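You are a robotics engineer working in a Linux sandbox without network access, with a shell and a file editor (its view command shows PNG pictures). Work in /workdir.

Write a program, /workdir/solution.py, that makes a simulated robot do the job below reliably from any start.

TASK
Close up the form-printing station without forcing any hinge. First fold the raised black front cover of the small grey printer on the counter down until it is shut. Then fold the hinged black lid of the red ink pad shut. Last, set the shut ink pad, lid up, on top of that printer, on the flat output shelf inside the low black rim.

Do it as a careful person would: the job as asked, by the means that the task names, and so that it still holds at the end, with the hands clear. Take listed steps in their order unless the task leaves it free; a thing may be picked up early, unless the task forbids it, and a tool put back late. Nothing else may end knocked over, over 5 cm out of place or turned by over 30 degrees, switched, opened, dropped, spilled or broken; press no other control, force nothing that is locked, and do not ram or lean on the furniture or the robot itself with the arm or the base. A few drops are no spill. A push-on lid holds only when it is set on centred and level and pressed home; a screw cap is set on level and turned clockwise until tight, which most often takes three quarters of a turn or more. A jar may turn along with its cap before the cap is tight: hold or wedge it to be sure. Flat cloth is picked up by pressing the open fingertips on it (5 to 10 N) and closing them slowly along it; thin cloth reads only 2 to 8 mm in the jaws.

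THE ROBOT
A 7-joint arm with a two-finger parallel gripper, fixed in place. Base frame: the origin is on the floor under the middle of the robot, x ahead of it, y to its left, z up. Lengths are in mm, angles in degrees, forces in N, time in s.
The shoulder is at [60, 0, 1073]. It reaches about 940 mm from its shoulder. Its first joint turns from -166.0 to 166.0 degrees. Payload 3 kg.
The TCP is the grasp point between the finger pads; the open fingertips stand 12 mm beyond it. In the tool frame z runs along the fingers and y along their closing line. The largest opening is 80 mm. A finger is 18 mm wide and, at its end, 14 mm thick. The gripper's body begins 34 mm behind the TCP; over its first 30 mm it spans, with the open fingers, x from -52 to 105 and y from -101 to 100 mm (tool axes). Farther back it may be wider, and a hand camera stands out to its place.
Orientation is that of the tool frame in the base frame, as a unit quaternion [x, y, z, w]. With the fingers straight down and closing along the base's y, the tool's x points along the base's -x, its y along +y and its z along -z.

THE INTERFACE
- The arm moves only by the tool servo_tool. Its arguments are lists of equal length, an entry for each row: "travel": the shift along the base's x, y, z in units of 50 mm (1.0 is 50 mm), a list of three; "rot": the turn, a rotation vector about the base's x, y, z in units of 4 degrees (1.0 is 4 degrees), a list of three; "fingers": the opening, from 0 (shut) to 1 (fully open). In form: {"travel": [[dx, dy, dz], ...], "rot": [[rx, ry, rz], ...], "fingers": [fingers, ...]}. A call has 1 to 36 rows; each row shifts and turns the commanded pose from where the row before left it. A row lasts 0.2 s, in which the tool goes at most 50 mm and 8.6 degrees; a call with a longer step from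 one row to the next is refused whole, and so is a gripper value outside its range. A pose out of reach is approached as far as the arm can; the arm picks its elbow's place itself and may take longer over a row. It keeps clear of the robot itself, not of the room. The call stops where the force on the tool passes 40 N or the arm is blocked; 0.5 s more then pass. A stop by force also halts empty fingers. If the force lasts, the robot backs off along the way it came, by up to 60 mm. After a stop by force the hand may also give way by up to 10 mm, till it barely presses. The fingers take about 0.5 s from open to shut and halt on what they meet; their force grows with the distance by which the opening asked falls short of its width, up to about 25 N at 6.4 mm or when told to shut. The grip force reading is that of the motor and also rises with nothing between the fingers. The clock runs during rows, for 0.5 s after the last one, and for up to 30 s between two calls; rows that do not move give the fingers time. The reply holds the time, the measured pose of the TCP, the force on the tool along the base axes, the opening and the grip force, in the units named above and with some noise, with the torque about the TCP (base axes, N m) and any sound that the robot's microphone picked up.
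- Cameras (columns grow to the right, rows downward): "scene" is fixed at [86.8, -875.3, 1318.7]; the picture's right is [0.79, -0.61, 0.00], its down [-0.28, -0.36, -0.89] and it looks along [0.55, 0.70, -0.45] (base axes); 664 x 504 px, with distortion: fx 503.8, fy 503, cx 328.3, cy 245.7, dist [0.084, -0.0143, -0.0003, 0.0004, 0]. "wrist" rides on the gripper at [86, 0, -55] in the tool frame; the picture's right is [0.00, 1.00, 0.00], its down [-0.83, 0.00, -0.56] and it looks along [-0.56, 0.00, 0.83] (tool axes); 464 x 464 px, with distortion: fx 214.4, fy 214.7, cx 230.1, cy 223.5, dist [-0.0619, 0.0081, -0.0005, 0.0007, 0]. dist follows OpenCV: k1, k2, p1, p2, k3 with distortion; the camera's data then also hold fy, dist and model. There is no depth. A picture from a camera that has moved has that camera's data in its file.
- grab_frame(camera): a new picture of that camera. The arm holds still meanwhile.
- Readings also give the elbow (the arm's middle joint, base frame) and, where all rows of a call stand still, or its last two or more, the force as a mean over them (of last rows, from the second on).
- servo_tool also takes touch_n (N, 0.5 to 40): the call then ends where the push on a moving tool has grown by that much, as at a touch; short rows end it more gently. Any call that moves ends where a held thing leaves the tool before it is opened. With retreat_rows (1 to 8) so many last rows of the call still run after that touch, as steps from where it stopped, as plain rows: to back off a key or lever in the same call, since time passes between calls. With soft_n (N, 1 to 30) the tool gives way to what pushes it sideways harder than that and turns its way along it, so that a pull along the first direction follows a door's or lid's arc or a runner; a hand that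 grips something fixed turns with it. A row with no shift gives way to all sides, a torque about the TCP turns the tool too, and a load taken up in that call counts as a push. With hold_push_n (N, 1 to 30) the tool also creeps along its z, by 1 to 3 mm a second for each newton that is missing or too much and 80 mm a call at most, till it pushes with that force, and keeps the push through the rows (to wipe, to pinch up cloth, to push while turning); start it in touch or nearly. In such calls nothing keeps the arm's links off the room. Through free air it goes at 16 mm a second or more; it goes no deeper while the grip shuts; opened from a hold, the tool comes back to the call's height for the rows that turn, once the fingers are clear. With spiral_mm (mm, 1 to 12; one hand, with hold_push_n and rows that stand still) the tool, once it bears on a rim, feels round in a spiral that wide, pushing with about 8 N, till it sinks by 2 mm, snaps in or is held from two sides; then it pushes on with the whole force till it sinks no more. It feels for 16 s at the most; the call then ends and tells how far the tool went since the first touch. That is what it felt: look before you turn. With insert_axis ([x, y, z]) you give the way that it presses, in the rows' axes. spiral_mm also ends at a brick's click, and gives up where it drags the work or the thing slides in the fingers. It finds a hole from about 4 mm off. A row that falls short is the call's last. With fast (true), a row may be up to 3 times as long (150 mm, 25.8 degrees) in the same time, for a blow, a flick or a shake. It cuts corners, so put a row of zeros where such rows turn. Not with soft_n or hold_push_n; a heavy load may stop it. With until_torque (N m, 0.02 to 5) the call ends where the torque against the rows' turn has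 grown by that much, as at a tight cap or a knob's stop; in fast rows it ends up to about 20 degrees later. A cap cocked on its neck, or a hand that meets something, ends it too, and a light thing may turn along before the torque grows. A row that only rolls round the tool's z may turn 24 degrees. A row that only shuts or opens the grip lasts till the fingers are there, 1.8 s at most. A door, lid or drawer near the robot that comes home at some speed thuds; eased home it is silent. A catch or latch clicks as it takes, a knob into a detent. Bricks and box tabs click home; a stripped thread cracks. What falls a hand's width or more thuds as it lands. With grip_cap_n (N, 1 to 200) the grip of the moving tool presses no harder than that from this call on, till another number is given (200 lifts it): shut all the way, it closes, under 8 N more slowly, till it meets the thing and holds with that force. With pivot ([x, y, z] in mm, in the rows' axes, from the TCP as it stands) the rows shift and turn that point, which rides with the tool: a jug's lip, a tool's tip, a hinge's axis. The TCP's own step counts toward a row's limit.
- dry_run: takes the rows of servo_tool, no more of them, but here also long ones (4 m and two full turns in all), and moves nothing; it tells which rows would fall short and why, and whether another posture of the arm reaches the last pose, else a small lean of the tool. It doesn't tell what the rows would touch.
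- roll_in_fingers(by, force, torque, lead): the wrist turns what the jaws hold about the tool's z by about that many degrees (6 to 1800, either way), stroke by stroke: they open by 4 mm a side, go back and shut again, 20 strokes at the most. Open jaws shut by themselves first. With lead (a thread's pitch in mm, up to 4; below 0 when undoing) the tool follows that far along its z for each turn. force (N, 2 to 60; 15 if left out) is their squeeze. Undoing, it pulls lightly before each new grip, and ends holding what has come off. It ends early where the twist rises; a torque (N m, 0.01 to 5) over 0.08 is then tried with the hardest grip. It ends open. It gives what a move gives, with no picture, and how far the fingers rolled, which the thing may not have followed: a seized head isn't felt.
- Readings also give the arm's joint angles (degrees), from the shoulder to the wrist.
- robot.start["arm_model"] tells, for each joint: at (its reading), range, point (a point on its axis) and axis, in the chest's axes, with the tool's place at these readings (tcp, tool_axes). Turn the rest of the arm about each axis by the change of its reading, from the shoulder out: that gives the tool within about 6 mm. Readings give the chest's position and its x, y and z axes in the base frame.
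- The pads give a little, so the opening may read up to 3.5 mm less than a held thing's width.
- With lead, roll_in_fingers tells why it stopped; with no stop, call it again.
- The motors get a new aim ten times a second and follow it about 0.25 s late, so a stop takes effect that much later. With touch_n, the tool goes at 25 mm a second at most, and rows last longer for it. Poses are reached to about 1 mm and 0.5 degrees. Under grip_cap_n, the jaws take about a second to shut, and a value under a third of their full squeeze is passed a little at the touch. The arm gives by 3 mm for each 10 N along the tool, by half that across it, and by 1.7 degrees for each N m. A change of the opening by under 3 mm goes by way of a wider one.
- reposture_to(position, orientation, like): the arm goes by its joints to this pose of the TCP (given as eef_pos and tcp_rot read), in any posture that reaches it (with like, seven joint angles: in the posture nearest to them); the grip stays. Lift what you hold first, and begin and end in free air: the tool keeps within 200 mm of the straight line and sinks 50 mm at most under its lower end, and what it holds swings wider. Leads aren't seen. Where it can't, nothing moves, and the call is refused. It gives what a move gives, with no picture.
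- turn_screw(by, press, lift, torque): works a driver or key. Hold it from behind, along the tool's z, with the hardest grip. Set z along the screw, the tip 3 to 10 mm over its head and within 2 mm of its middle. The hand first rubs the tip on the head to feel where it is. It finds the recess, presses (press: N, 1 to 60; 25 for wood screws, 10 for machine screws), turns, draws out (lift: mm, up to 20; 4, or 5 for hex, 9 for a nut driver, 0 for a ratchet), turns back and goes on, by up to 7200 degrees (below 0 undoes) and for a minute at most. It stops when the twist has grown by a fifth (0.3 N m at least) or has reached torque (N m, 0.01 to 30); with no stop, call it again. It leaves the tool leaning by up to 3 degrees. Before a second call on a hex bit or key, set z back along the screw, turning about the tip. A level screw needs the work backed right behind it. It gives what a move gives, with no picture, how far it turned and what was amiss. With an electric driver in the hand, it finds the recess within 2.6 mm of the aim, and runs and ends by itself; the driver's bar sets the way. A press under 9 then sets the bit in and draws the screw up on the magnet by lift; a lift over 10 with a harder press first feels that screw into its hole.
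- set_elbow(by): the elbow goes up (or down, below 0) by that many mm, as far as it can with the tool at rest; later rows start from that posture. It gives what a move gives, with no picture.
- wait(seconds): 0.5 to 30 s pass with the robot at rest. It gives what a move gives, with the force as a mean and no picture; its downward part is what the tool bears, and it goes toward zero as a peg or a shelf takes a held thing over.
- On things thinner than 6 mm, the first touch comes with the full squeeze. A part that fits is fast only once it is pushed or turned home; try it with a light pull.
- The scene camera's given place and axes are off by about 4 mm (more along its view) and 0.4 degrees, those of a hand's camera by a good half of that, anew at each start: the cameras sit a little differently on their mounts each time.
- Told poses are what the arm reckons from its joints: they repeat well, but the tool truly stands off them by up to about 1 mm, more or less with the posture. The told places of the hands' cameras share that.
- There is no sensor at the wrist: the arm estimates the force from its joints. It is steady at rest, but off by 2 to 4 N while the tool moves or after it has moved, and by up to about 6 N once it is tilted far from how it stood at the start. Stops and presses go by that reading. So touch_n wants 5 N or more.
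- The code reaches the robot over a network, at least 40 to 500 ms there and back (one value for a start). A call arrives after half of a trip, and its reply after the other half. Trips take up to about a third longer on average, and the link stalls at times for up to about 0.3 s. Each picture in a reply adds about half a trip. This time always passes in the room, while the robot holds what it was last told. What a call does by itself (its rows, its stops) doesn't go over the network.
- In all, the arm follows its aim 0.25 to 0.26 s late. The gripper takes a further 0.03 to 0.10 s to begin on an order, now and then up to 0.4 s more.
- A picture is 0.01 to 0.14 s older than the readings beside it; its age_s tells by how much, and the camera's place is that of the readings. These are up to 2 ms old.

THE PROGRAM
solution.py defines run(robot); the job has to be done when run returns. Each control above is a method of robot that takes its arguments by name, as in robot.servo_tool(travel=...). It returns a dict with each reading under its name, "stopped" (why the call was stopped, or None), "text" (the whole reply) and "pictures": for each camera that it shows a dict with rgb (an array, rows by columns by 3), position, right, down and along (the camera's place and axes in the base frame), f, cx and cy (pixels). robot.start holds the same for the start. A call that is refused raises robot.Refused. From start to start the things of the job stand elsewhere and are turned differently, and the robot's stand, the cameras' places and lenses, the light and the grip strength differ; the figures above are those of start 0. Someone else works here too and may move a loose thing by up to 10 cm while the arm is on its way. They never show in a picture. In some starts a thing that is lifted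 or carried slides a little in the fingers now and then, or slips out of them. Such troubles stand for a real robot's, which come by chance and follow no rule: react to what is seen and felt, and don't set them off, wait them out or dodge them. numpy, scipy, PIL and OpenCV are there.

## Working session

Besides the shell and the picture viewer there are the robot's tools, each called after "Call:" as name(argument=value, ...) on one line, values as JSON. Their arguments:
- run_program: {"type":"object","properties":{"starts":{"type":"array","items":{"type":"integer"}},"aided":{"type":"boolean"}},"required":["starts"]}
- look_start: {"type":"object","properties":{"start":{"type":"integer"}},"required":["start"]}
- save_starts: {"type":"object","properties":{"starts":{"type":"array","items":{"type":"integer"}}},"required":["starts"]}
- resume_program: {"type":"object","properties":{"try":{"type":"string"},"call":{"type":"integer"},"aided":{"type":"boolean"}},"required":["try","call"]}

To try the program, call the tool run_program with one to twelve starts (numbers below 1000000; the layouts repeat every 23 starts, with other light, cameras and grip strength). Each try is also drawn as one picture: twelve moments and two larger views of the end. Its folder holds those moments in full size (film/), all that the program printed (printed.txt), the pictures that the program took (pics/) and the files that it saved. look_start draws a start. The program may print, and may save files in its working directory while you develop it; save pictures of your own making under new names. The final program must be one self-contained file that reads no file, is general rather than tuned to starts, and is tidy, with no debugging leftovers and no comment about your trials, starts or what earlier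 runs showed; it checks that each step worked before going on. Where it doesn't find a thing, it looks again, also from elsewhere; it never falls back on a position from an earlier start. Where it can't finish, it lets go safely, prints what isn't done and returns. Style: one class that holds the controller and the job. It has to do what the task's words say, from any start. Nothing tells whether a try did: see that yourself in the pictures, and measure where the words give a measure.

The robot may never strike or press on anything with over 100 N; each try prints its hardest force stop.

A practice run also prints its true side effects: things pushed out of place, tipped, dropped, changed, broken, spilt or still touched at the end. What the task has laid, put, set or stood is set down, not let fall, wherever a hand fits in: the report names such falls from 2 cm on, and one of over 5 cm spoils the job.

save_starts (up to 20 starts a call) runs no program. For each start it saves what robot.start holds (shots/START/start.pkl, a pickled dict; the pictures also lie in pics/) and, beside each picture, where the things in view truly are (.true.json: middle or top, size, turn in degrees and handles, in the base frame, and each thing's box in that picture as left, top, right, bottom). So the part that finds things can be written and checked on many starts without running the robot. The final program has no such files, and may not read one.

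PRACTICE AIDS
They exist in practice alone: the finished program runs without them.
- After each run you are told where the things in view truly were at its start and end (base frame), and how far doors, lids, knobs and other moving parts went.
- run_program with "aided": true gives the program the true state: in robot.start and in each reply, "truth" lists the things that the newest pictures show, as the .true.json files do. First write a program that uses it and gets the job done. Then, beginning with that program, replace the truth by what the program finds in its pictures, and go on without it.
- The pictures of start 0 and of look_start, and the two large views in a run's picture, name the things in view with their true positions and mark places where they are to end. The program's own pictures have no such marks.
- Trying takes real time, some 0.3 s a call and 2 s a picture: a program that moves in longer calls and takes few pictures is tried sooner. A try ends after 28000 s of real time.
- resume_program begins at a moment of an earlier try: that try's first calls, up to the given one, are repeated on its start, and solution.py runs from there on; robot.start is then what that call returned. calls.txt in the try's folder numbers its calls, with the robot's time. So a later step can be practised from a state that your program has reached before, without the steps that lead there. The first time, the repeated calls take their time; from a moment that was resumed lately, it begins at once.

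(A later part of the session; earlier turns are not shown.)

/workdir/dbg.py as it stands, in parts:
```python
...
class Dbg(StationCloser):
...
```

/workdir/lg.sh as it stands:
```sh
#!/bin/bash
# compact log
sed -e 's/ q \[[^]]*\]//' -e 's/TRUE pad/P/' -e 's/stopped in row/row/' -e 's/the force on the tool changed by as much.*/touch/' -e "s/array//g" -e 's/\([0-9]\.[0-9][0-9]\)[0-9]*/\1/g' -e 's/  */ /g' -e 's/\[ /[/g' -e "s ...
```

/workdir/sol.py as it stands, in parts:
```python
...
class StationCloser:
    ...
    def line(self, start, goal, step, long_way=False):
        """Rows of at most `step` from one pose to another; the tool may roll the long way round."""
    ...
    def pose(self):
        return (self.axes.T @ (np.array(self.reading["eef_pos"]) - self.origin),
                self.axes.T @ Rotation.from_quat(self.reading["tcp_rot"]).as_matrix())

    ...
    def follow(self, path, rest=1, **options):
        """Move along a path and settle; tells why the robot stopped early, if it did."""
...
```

Call:
run_program(starts=[12,0], aided=true)

```text
start 12: the program ran to its end; ended at 94 s after 29 calls; force stops 0; side effects: none; picture: runs/023_start12/film.png
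truly, at the start (base frame, mm): printer cover middle [752.0, 270.0, 937.0], turned to 80.0 degrees (shut 0.0, open 135.0); ink pad lid middle [708.0, 104.0, 802.0], turned to 105.1 degrees (shut 0.0, open 178.0); ink pad middle [656.0, 103.0, 766.0], turned -89.0 degrees; printer output shelf top [750.0, 460.0, 931.0], turned -90.0 degrees
truly, at the end (base frame, mm): printer cover middle [752.0, 298.0, 871.0], turned to -0.0 degrees (shut 0.0, open 135.0); ink pad lid middle [625.0, 94.0, 774.0], turned to -0.0 degrees (shut 0.0, open 178.0); ink pad middle [625.0, 94.0, 766.0], turned -85.0 degrees; fish skin crisp middle [625.0, -20.0, 798.0], turned -153.0 degrees; fish skin crisp middle [656.0, -5.0, 797.0], turned -155.0 degrees; fish skin crisp middle [643.0, -19.0, 790.0], turned -162.0 degrees; fish skin crisp middle [656.0, -35.0, 802.0], turned -172.0 degrees; fish skin crisp middle [605.0, -31.0, 781.0], turned -141.0 degrees; fish skin crisp middle [628.0, -41.0, 789.0], turned -172.0 degrees; fish skin crisp middle [605.0, -59.0, 793.0], turned 162.0 degrees; fish skin crisp middle [639.0, -54.0, 797.0], turned -148.0 degrees; fish skin crisp middle [677.0, -16.0, 792.0], turned -149.0 degrees; fish skin crisp middle [653.0, -43.0, 790.0], turned -164.0 degrees; fish skin crisp middle [656.0, -61.0, 803.0], turned -153.0 degrees; fish skin crisp middle [674.0, -11.0, 779.0], turned -179.0 degrees; fish skin crisp middle [648.0, -32.0, 774.0], turned -166.0 degrees
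truly, parts that move: printer cover turns from 0 (shut) to 135 (open) degrees: 80 at the start, -0 to 80 on the way, -0 at the end; ink pad lid turns from 0 (shut) to 178 (open) degrees: 105.1 at the start, -0 to 105.6 on the way, -0 at the end; paper guide slides from 0 (shut) to 34 (open) mm: 0 at the start, 0 to 0 on the way, 0 at the end; printer power switch turns from -12 (shut) to 12 (open) degrees: -12 at the start, -12 to -12 on the way, -12 at the end; print key slides from 0 (shut) to 2 (open) mm: -0 at the start, -0 to -0 on the way, -0 at the end
Done: the cover and the ink pad are shut, and the pad lies on the output shelf.

start 0: the program ran to its end; ended at 94 s after 30 calls; force stops 0; side effects: none; picture: runs/023_start0/film.png
truly, at the start (base frame, mm): printer cover middle [652.0, -411.0, 937.0], turned to 80.0 degrees (shut 0.0, open 135.0); ink pad lid middle [479.0, -521.0, 802.0], turned to 105.1 degrees (shut 0.0, open 178.0); ink pad middle [480.0, -469.0, 766.0], turned 179.0 degrees; printer output shelf top [785.0, -276.0, 931.0], turned -135.0 degrees; printer power switch middle [510.0, -319.0, 789.0], turned to -12.0 degrees (shut -12.0, open 12.0); paper guide middle [578.0, -376.0, 813.0], slid to 0.0 (shut 0.0, open 34.0)
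truly, at the end (base frame, mm): printer cover middle [672.0, -391.0, 871.0], turned to -0.0 degrees (shut 0.0, open 135.0); ink pad lid middle [449.0, -451.0, 774.0], turned to -0.0 degrees (shut 0.0, open 178.0); ink pad middle [449.0, -451.0, 766.0], turned 179.0 degrees; printer output shelf top [785.0, -276.0, 931.0], turned -135.0 degrees; fish skin crisp middle [357.0, -527.0, 798.0], turned 162.0 degrees; fish skin crisp middle [390.0, -538.0, 797.0], turned 160.0 degrees; fish skin crisp middle [371.0, -538.0, 790.0], turned 153.0 degrees; fish skin crisp middle [369.0, -560.0, 802.0], turned 143.0 degrees; fish skin crisp middle [335.0, -521.0, 781.0], turned 174.0 degrees; fish skin crisp middle [345.0, -544.0, 789.0], turned 143.0 degrees; fish skin crisp middle [315.0, -540.0, 793.0], turned 117.0 degrees; fish skin crisp middle [343.0, -561.0, 797.0], turned 167.0 degrees; fish skin crisp middle [397.0, -561.0, 792.0], turned 166.0 degrees; fish skin crisp middle [331.0, -527.0, 774.0], turned 146.0 degrees; fish skin crisp middle [361.0, -562.0, 790.0], turned 151.0 degrees; fish skin crisp middle [351.0, -578.0, 803.0], turned 162.0 degrees
truly, parts that move: printer cover turns from 0 (shut) to 135 (open) degrees: 80 at the start, -0 to 80 on the way, -0 at the end; ink pad lid turns from 0 (shut) to 178 (open) degrees: 105.1 at the start, -0 to 105.1 on the way, -0 at the end; printer power switch turns from -12 (shut) to 12 (open) degrees: -12 at the start, -12 to -12 on the way, -12 at the end; paper guide slides from 0 (shut) to 34 (open) mm: 0 at the start, 0 to 0 on the way, 0 at the end; print key slides from 0 (shut) to 2 (open) mm: -0 at the start, -0 to -0 on the way, -0 at the end
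Done: the cover and the ink pad are shut, and the pad lies on the output shelf.
```

```bash
cd /workdir && ./lg.sh 023_start0 190 | tail -n 24; ./lg.sh 022_start12 190 | tail -n 14
```

```text
finger_force: 16.4
joint angles: [13.3, 1
plan None 0.0 s
plan None 0.0 s
plan {worth: 8.93} 0.1 s
 t48.8 n25 at [213. -82.6 813.6] F [-0.1 -1.7 0.6] gap 0.0 P [216.8 -78.7 766. ] yaw -46 tilt 0 lid 105.1 cov -0.0 
stayed True {foot: ([218.1, -78.3, 760. ]), yaw: 313.80, angle: 103.5, share: 1.0} P [216.8 -78.7 766. ] yaw -46 tilt 0 lid 105.1 cov -0.0
 t50.9 n5 {touch_n: 8} at [214.4 -84. 791.1] F [-0.1 -0.5 1.3] gap 0.0 P [216.8 -78.7 766. ] yaw -46 tilt 0 lid 105.1 cov -0.0 
 t53.3 n13 {touch_n: 5} at [214.7 -84. 788.2] F [-0.4 -0.8 2.4] gap 0.0 P [217.5 -79.4 766. ] yaw -46 tilt 0 lid 105.1 cov -0.0 STOP row 9: touch
 t55.5 n7 {hold_push_n: 7} at [225.9 -115.4 786.1] F [0.2 2.3 11.2] gap 0.0 P [228.8 -109.1 766. ] yaw -46 tilt 0 lid 105.1 cov -0.0 
 t56.9 n3 at [226.3 -117.3 815.6] F [1.8 -0.6 -0.7] gap 0.0 P [228.8 -110.5 766. ] yaw -46 tilt 0 lid 105.1 cov -0.0 
 t60.6 n13 at [278.3 -160.4 915.2] F [-0.7 -0.1 -0.2] gap 0.0 P [228.8 -110.5 766. ] yaw -46 tilt 0 lid 105.1 cov -0.0 
spot_pad {foot: ([228.9, -111. , 760. ]), yaw: 313.85, angle: 104.0, share: 0.96} P [228.8 -110.5 766. ] yaw -46 tilt 0 lid 105.1 cov -0.0
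plan {room: 13.79} 2.7 s
 t71.2 n22 at [295.3 -50.5 864.4] F [0.8 -0.1 -0.2] gap 0.0 P [228.8 -110.5 766. ] yaw -46 tilt 0 lid 105.1 cov -0.0 
stayed True {foot: ([229.5, -111.5, 760. ]), yaw: 313.59, angle: 104.0, share: 0.87} P [228.8 -110.5 766. ] yaw -46 tilt 0 lid 105.1 cov -0.0
 t73.8 n7 {touch_n: 8} at [294.9 -51.1 835.3] F [0.8 -0.4 1.9] gap 0.0 P [228.8 -110.5 766. ] yaw -46 tilt 0 lid 105.1 cov -0.0 
stayed True {foot: ([229.3, -111.2, 760. ]), yaw: 313.64, angle: 104.0, share: 0.89} P [228.8 -110.5 766. ] yaw -46 tilt 0 lid 105.1 cov -0.0
 t82.8 n36 {touch_n: 9} at [213.5 -128.7 795.6] F [-0.4 -0.8 1.1] gap 0.0 P [226. -113.3 766. ] yaw -46 tilt 0 lid 4.8 cov -0.0 
 t87.3 n29 {touch_n: 5} at [213.7 -127.6 790.2] F [0.1 -1.4 2.5] gap 0.0 P [226. -113.3 766. ] yaw -46 tilt 0 lid -0.0 cov -0.0 HEARD thud STOP row 19: touch
 t89.1 n5 at [216.7 -131.5 839.3] F [-0.5 -0.4 -1. ] gap 0.0 P [226. -113.3 766. ] yaw -46 tilt 0 lid -0.0 cov -0.0 
fold True shut pose [213.6 -128.5 791.1]
 t93.4 n16 at [278.9 -161.4 916.4] F [-0.1 -1.6 0.3] gap 0.0 P [226. -113.3 766. ] yaw -46 tilt 0 lid -0.0 cov -0.0 
spot_pad {foot: ([225.9, -114.2, 760. ]), yaw: 134.03, angle: 0, share: 0.9} P [226. -113.3 766. ] yaw -46 tilt 0 lid -0.0 cov -0.0
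 t61.7 n30 {touch_n: 9} at [194.2 -112.8 796. ] F [0.3 -0.6 2. ] gap 0.0 P [222.1 -99.8 766. ] yaw 5 tilt 0 lid 5.6 cov -0.0 
 t66.5 n31 {touch_n: 5} at [194.7 -112.3 790.4] F [-0.3 1.7 3.6] gap 0.0 P [222.1 -99.8 766. ] yaw 5 tilt 0 lid -0.0 cov -0.0 HEARD thud STOP row 21: touch
 t68.2 n5 at [200. -112.3 839.4] F [-0.4 0.4 -2.1] gap 0.0 P [222.1 -99.8 766. ] yaw 5 tilt 0 lid -0.0 cov -0.0 
fold True shut pose [195.1 -112.5 790.9]
 t72.7 n17 at [164.7 -160.3 916. ] F [-2.4 2. 1.2] gap 0.0 P [222.1 -99.8 766. ] yaw 5 tilt 0 lid -0.0 cov -0.0 
spot_pad {foot: ([223.1, -99.4, 760. ]), yaw: 5.23, angle: 0, share: 1.0} P [222.1 -99.8 766. ] yaw 5 tilt 0 lid -0.0 cov -0.0
elbow [-37.2 20.1 57.9 131.6 -71.4 41.3 -43.5] [-29. 16.4 48.9 132.1 -67.6 37.4 -45.1] time: 74.3
eef_pos: [588.5, 159.3, 916.0]
tcp_rot: [0.83, -0.49, 0.24, 0.01]
contact_force: [-0.5, 1.1, 0.4]
moment: [0.12, 0.04, -0.01]
finger_gap: 0.0
finger_force: 18.8
joint angles: [-29.0, 16.
```

```bash
cd /workdir && grep -h HEARD runs/0{18,19,20,22,23}_*/log.txt | sed -E 's/ err.*TRUE pad//; s/STOP.*//' | cut -c1-170 | head -40; grep -n -i -B1 -A1 'thud' runs/023_start0/calls.txt | cut -c1-300 | head -20
```

```text
  t79.0 n31 {'touch_n': 5} at [181.8 -91.7 790.4] [197.3 -86.9 766. ] yaw -68 tilt 0 lid -0.0 cov -0.0 HEARD thud 
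  t42.0 n32 {'touch_n': 5} at [  47.5 -114.3  873. ] [ 203.9 -104.3  766. ] yaw -66 tilt 0 lid 105.1 cov -0.0 HEARD thud 
  t71.7 n31 {'touch_n': 5} at [ 186.2 -112.   790.6] [ 199.7 -105.8  766. ] yaw -66 tilt 0 lid -0.0 cov -0.0 HEARD thud 
  t64.5 n31 {'touch_n': 5} at [ 229.4 -121.6  788.1] [ 250.9 -123.8  766. ] yaw -94 tilt 0 lid -0.0 cov -0.0 HEARD thud 
  t36.4 n31 {'touch_n': 5} at [  48.  -113.8  874. ] [ 228.  -111.5  766. ] yaw 10 tilt 0 lid 105.1 cov -0.0 HEARD thud 
  t66.6 n32 {'touch_n': 5} at [ 230.6 -131.3  788.1] [ 229.  -117.5  766. ] yaw 9 tilt 0 lid -0.0 cov -0.0 HEARD thud 
  t43.6 n31 {'touch_n': 5} at [  47.1 -113.4  873.1] [ 198.3 -125.5  766. ] yaw -1 tilt 0 lid 105.1 cov -0.0 HEARD thud 
  t75.2 n30 {'touch_n': 5} at [ 200.  -145.9  790.4] [ 199.3 -134.5  766. ] yaw 1 tilt 0 lid -0.0 cov -0.0 HEARD thud 
  t34.1 n31 {'touch_n': 5} at [  47.4 -112.6  873.9] [ 215.9 -123.1  766. ] yaw 160 tilt 0 lid 105.1 cov -0.0 HEARD thud 
  t101.7 n32 {'touch_n': 5} at [239.9 -44.8 793.4] [211.8 -49.1 766. ] yaw 178 tilt 0 lid -0.0 cov -0.0 HEARD thud 
  t174.1 n21 {'touch_n': 5, 'grip_cap_n': 8} at [-126.7  -24.4  957.1] [-126.2  -22.4  937. ] yaw 90 tilt 0 lid 0.5 cov -0.0 HEARD thud 
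  t42.0 n30 {'touch_n': 5} at [  46.7 -113.   872.8] [ 197.8 -125.1  766. ] yaw -1 tilt 0 lid 105.1 cov -0.0 HEARD thud 
  t37.8 n30 {'touch_n': 5} at [  47.1 -113.1  873.2] [ 205.  -129.1  766. ] yaw -180 tilt 0 lid 105.1 cov -0.0 HEARD thud 
  t69.4 n31 {'touch_n': 5} at [ 203.3 -106.9  790.5] [ 205.  -126.1  766. ] yaw -180 tilt 0 lid -0.0 cov -0.0 HEARD thud 
  t32.9 n31 {'touch_n': 5} at [  46.7 -114.6  872.7] [217.  -79.2 766. ] yaw -46 tilt 0 lid 105.1 cov -0.0 HEARD thud 
  t64.0 n33 {'touch_n': 5} at [202.  -95.1 790.1] [204.2 -89.1 766. ] yaw -45 tilt 0 lid -0.0 cov -0.0 HEARD thud 
  t38.7 n31 {'touch_n': 5} at [  46.9 -113.7  873.3] [221.1 -92.8 766. ] yaw 1 tilt 0 lid 105.1 cov -0.0 HEARD thud 
  t66.5 n31 {'touch_n': 5} at [ 194.7 -112.3  790.4] [222.1 -99.8 766. ] yaw 5 tilt 0 lid -0.0 cov -0.0 HEARD thud 
  t87.3 n29 {'touch_n': 5} at [ 213.7 -127.6  790.2] [ 226.  -113.3  766. ] yaw -46 tilt 0 lid -0.0 cov -0.0 HEARD thud 
  t42.3 n32 {'touch_n': 5} at [  46.9 -113.7  873.2] [221.1 -92.9 766. ] yaw 1 tilt 0 lid 105.1 cov -0.0 HEARD thud 
  t85.9 n29 {'touch_n': 5} at [ 201.  -128.2  790.5] [ 230.2 -123.8  766. ] yaw 5 tilt 0 lid -0.0 cov -0.0 HEARD thud 
```

```bash
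cd /workdir && cat > hook3.py <<'E'
# test hook: the last millimetres of a fold in single steps
_mv=Dbg.move
def _move(s,goal,step,**k):
    if step!=0.4: return _mv(s,goal,step,**k)
    rows=s.line(s.pose(),goal,0.8)
    for r in rows[:11]:
        s.follow([r],rest=1)
        if abs(np.array(s.reading['contact_force'])).max()>9:break
    return 'touch'
Dbg.move=_move
Dbg.shelve_pad=lambda s:None
E
cat sol.py dbg.py hook3.py > solution.py
```

```text
(no output)
```

Call:
run_program(starts=[1], aided=true)

```text
start 1: the program ran to its end; ended at 86 s after 39 calls; force stops 0; side effects: none; picture: runs/024_start1/film.png
truly, at the start (base frame, mm): printer cover middle [802.0, 320.0, 937.0], turned to 80.0 degrees (shut 0.0, open 135.0); ink pad lid middle [742.0, 157.0, 802.0], turned to 105.1 degrees (shut 0.0, open 178.0); ink pad middle [691.0, 148.0, 766.0], turned -80.0 degrees; printer output shelf top [800.0, 510.0, 931.0], turned -90.0 degrees; copy key middle [360.0, 770.0, 986.0], slid to -0.0 (shut 0.0, open 2.0)
truly, at the end (base frame, mm): printer cover middle [802.0, 348.0, 871.0], turned to -0.0 degrees (shut 0.0, open 135.0); ink pad lid middle [680.0, 143.0, 774.0], turned to -0.0 degrees (shut 0.0, open 178.0); ink pad middle [680.0, 143.0, 766.0], turned -73.0 degrees; printer output shelf top [800.0, 510.0, 931.0], turned -90.0 degrees; printer power switch middle [636.0, 285.0, 789.0], turned to -12.0 degrees (shut -12.0, open 12.0); paper guide middle [724.0, 293.0, 813.0], slid to 0.0 (shut 0.0, open 34.0); fish skin crisp middle [706.0, 46.0, 797.0], turned -155.0 degrees; fish skin crisp middle [675.0, 30.0, 798.0], turned -153.0 degrees; fish skin crisp middle [693.0, 31.0, 790.0], turned -162.0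 degrees; fish skin crisp middle [727.0, 34.0, 792.0], turned -149.0 degrees; fish skin crisp middle [655.0, 19.0, 781.0], turned -141.0 degrees; fish skin crisp middle [706.0, 15.0, 802.0], turned -172.0 degrees; fish skin crisp middle [724.0, 39.0, 779.0], turned -179.0 degrees; fish skin crisp middle [678.0, 9.0, 789.0], turned -172.0 degrees; fish skin crisp middle [698.0, 18.0, 774.0], turned -166.0 degrees; fish skin crisp middle [657.0, 11.0, 774.0], turned -169.0 degrees
truly, parts that move: printer cover turns from 0 (shut) to 135 (open) degrees: 80 at the start, -0 to 80 on the way, -0 at the end; ink pad lid turns from 0 (shut) to 178 (open) degrees: 105.1 at the start, -0 to 105.1 on the way, -0 at the end; copy key slides from 0 (shut) to 2 (open) mm: -0 at the start, -0 to -0 on the way, -0 at the end; paper guide slides from 0 (shut) to 34 (open) mm: 0 at the start, 0 to 0 on the way, 0 at the end; print key slides from 0 (shut) to 2 (open) mm: -0 at the start, -0 to -0 on the way, -0 at the end; printer power switch turns from -12 (shut) to 12 (open) degrees: -12 at the start, -12 to -12 on the way, -12 at the end
Done: the cover and the ink pad are shut, and the pad lies on the output shelf.
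```

```bash
cd /workdir && grep -E ' n1 at| touch_n.: 9' runs/024_start1/log.txt | sed -E 's/ err \[[^]]*\]//; s/ gap.*TRUE pad \[[^]]*\]//' | cut -c1-150
```

```text
(no output)
```

```bash
cd /workdir && ls runs/024_start1; grep -E ' n1 +at|touch_n.: 9' runs/024_start1/log.txt | sed -E 's/ err \[[^]]*\]//; s/ gap.*TRUE pad \[[^]]*\]//' | cut -c1-150
```

```text
calls.txt
film
film.png
log.txt
pics
printed.txt
solution.py
start.pkl
views.pkl
  t7.8 n1  at [ -96.9 -529.4 1218. ] F [ 0.  -0.2 -0.2] yaw 10 tilt 0 lid 105.1 cov 80.0  
  t32.9 n38 {'touch_n': 9} at [  50.7 -113.4  875.9] F [0.1 1.6 0. ] yaw 10 tilt 0 lid 105.1 cov 2.6  
  t33.9 n1  at [  50.  -113.4  874.8] F [0.7 1.7 0.2] yaw 10 tilt 0 lid 105.1 cov 1.8  
  t35.0 n1  at [  50.1 -113.5  874.6] F [-0.5  0.8  0.9] yaw 10 tilt 0 lid 105.1 cov 1.6  
  t36.0 n1  at [  47.5 -113.4  875.8] F [-0.1  0.6  0.4] yaw 10 tilt 0 lid 105.1 cov 0.6  
  t37.1 n1  at [  48.6 -113.8  873.7] F [-0.7  0.2 -0.5] yaw 10 tilt 0 lid 105.1 cov 0.4  
  t38.1 n1  at [  47.6 -113.6  874.3] F [ 0.2  0.3 -0.2] yaw 10 tilt 0 lid 105.1 cov -0.0  
  t39.1 n1  at [  47.4 -113.7  874.1] F [ 2.5 -0.3 -0.3] yaw 10 tilt 0 lid 105.1 cov -0.0  
  t40.2 n1  at [  46.8 -113.9  873.9] F [ 4.5 -1.3  1.2] yaw 10 tilt 0 lid 105.1 cov -0.0  
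  t41.2 n1  at [  46.9 -113.7  873.7] F [ 7.7 -2.7  3.3] yaw 10 tilt 0 lid 105.1 cov -0.0  
  t42.3 n1  at [  46.8 -113.8  873.7] F [12.3 -2.6  5.1] yaw 10 tilt 0 lid 105.1 cov -0.0  
  t68.3 n30 {'touch_n': 9} at [ 202.1 -135.8  796.5] F [-0.4  0.  -0.1] yaw 17 tilt 0 lid 7.6 cov -0.0  
  t69.4 n1  at [ 202.1 -135.8  795.6] F [ 0.1 -0.5 -0.1] yaw 17 tilt 0 lid 6.9 cov -0.0  
  t70.4 n1  at [ 202.3 -134.7  794.4] F [ 0.3 -1.  -0.3] yaw 17 tilt 0 lid 5.7 cov -0.0  
  t71.5 n1  at [ 201.8 -135.7  794.7] F [-0.2 -0.5 -0.3] yaw 17 tilt 0 lid 5.6 cov -0.0  
  t72.5 n1  at [ 202.  -135.8  793.2] F [-0.4 -0.2 -0.6] yaw 17 tilt 0 lid 3.2 cov -0.0  
  t73.5 n1  at [ 202.  -135.8  793.2] F [-0.5 -0.3 -0.7] yaw 17 tilt 0 lid 3.2 cov -0.0  
  t74.6 n1  at [ 202.2 -134.8  791. ] F [-0.7  0.   0.3] yaw 17 tilt 0 lid -0.0 cov -0.0 HEARD thud 
  t75.6 n1  at [ 202.2 -134.8  791. ] F [-0.6  0.1  0.5] yaw 17 tilt 0 lid -0.0 cov -0.0  
  t76.7 n1  at [ 201.9 -135.7  790.9] F [-1.1  0.   0.9] yaw 17 tilt 0 lid -0.0 cov -0.0  
  t77.7 n1  at [ 202.2 -134.7  790.3] F [-0.8 -1.1  4.2] yaw 17 tilt 0 lid -0.0 cov -0.0  
  t78.7 n1  at [ 202.1 -135.   789.8] F [ 1.  -1.1  5.9] yaw 17 tilt 0 lid -0.0 cov -0.0  
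  t79.8 n1  at [ 201.6 -134.4  789.5] F [ 0.4 -1.8  8.7] yaw 17 tilt 0 lid -0.0 cov -0.0  
```

```bash
cd /workdir && cp sol.py solution.py && python3 - <<'E'
import ast,re
s=open('sol.py').read();t=ast.parse(s)
names=[n.id for x in t.body if isinstance(x,ast.Assign) for tg in x.targets for n in ast.walk(tg) if isinstance(n,ast.Name)]
names+=[f.name for c in t.body if isinstance(c,ast.ClassDef) for f in c.body if isinstance(f,ast.FunctionDef)]
print([n for n in names if len(re.findall(r'\b%s\b'%n,s))<2], len(s.splitlines()))
E
```

```text
['__init__'] 957
```

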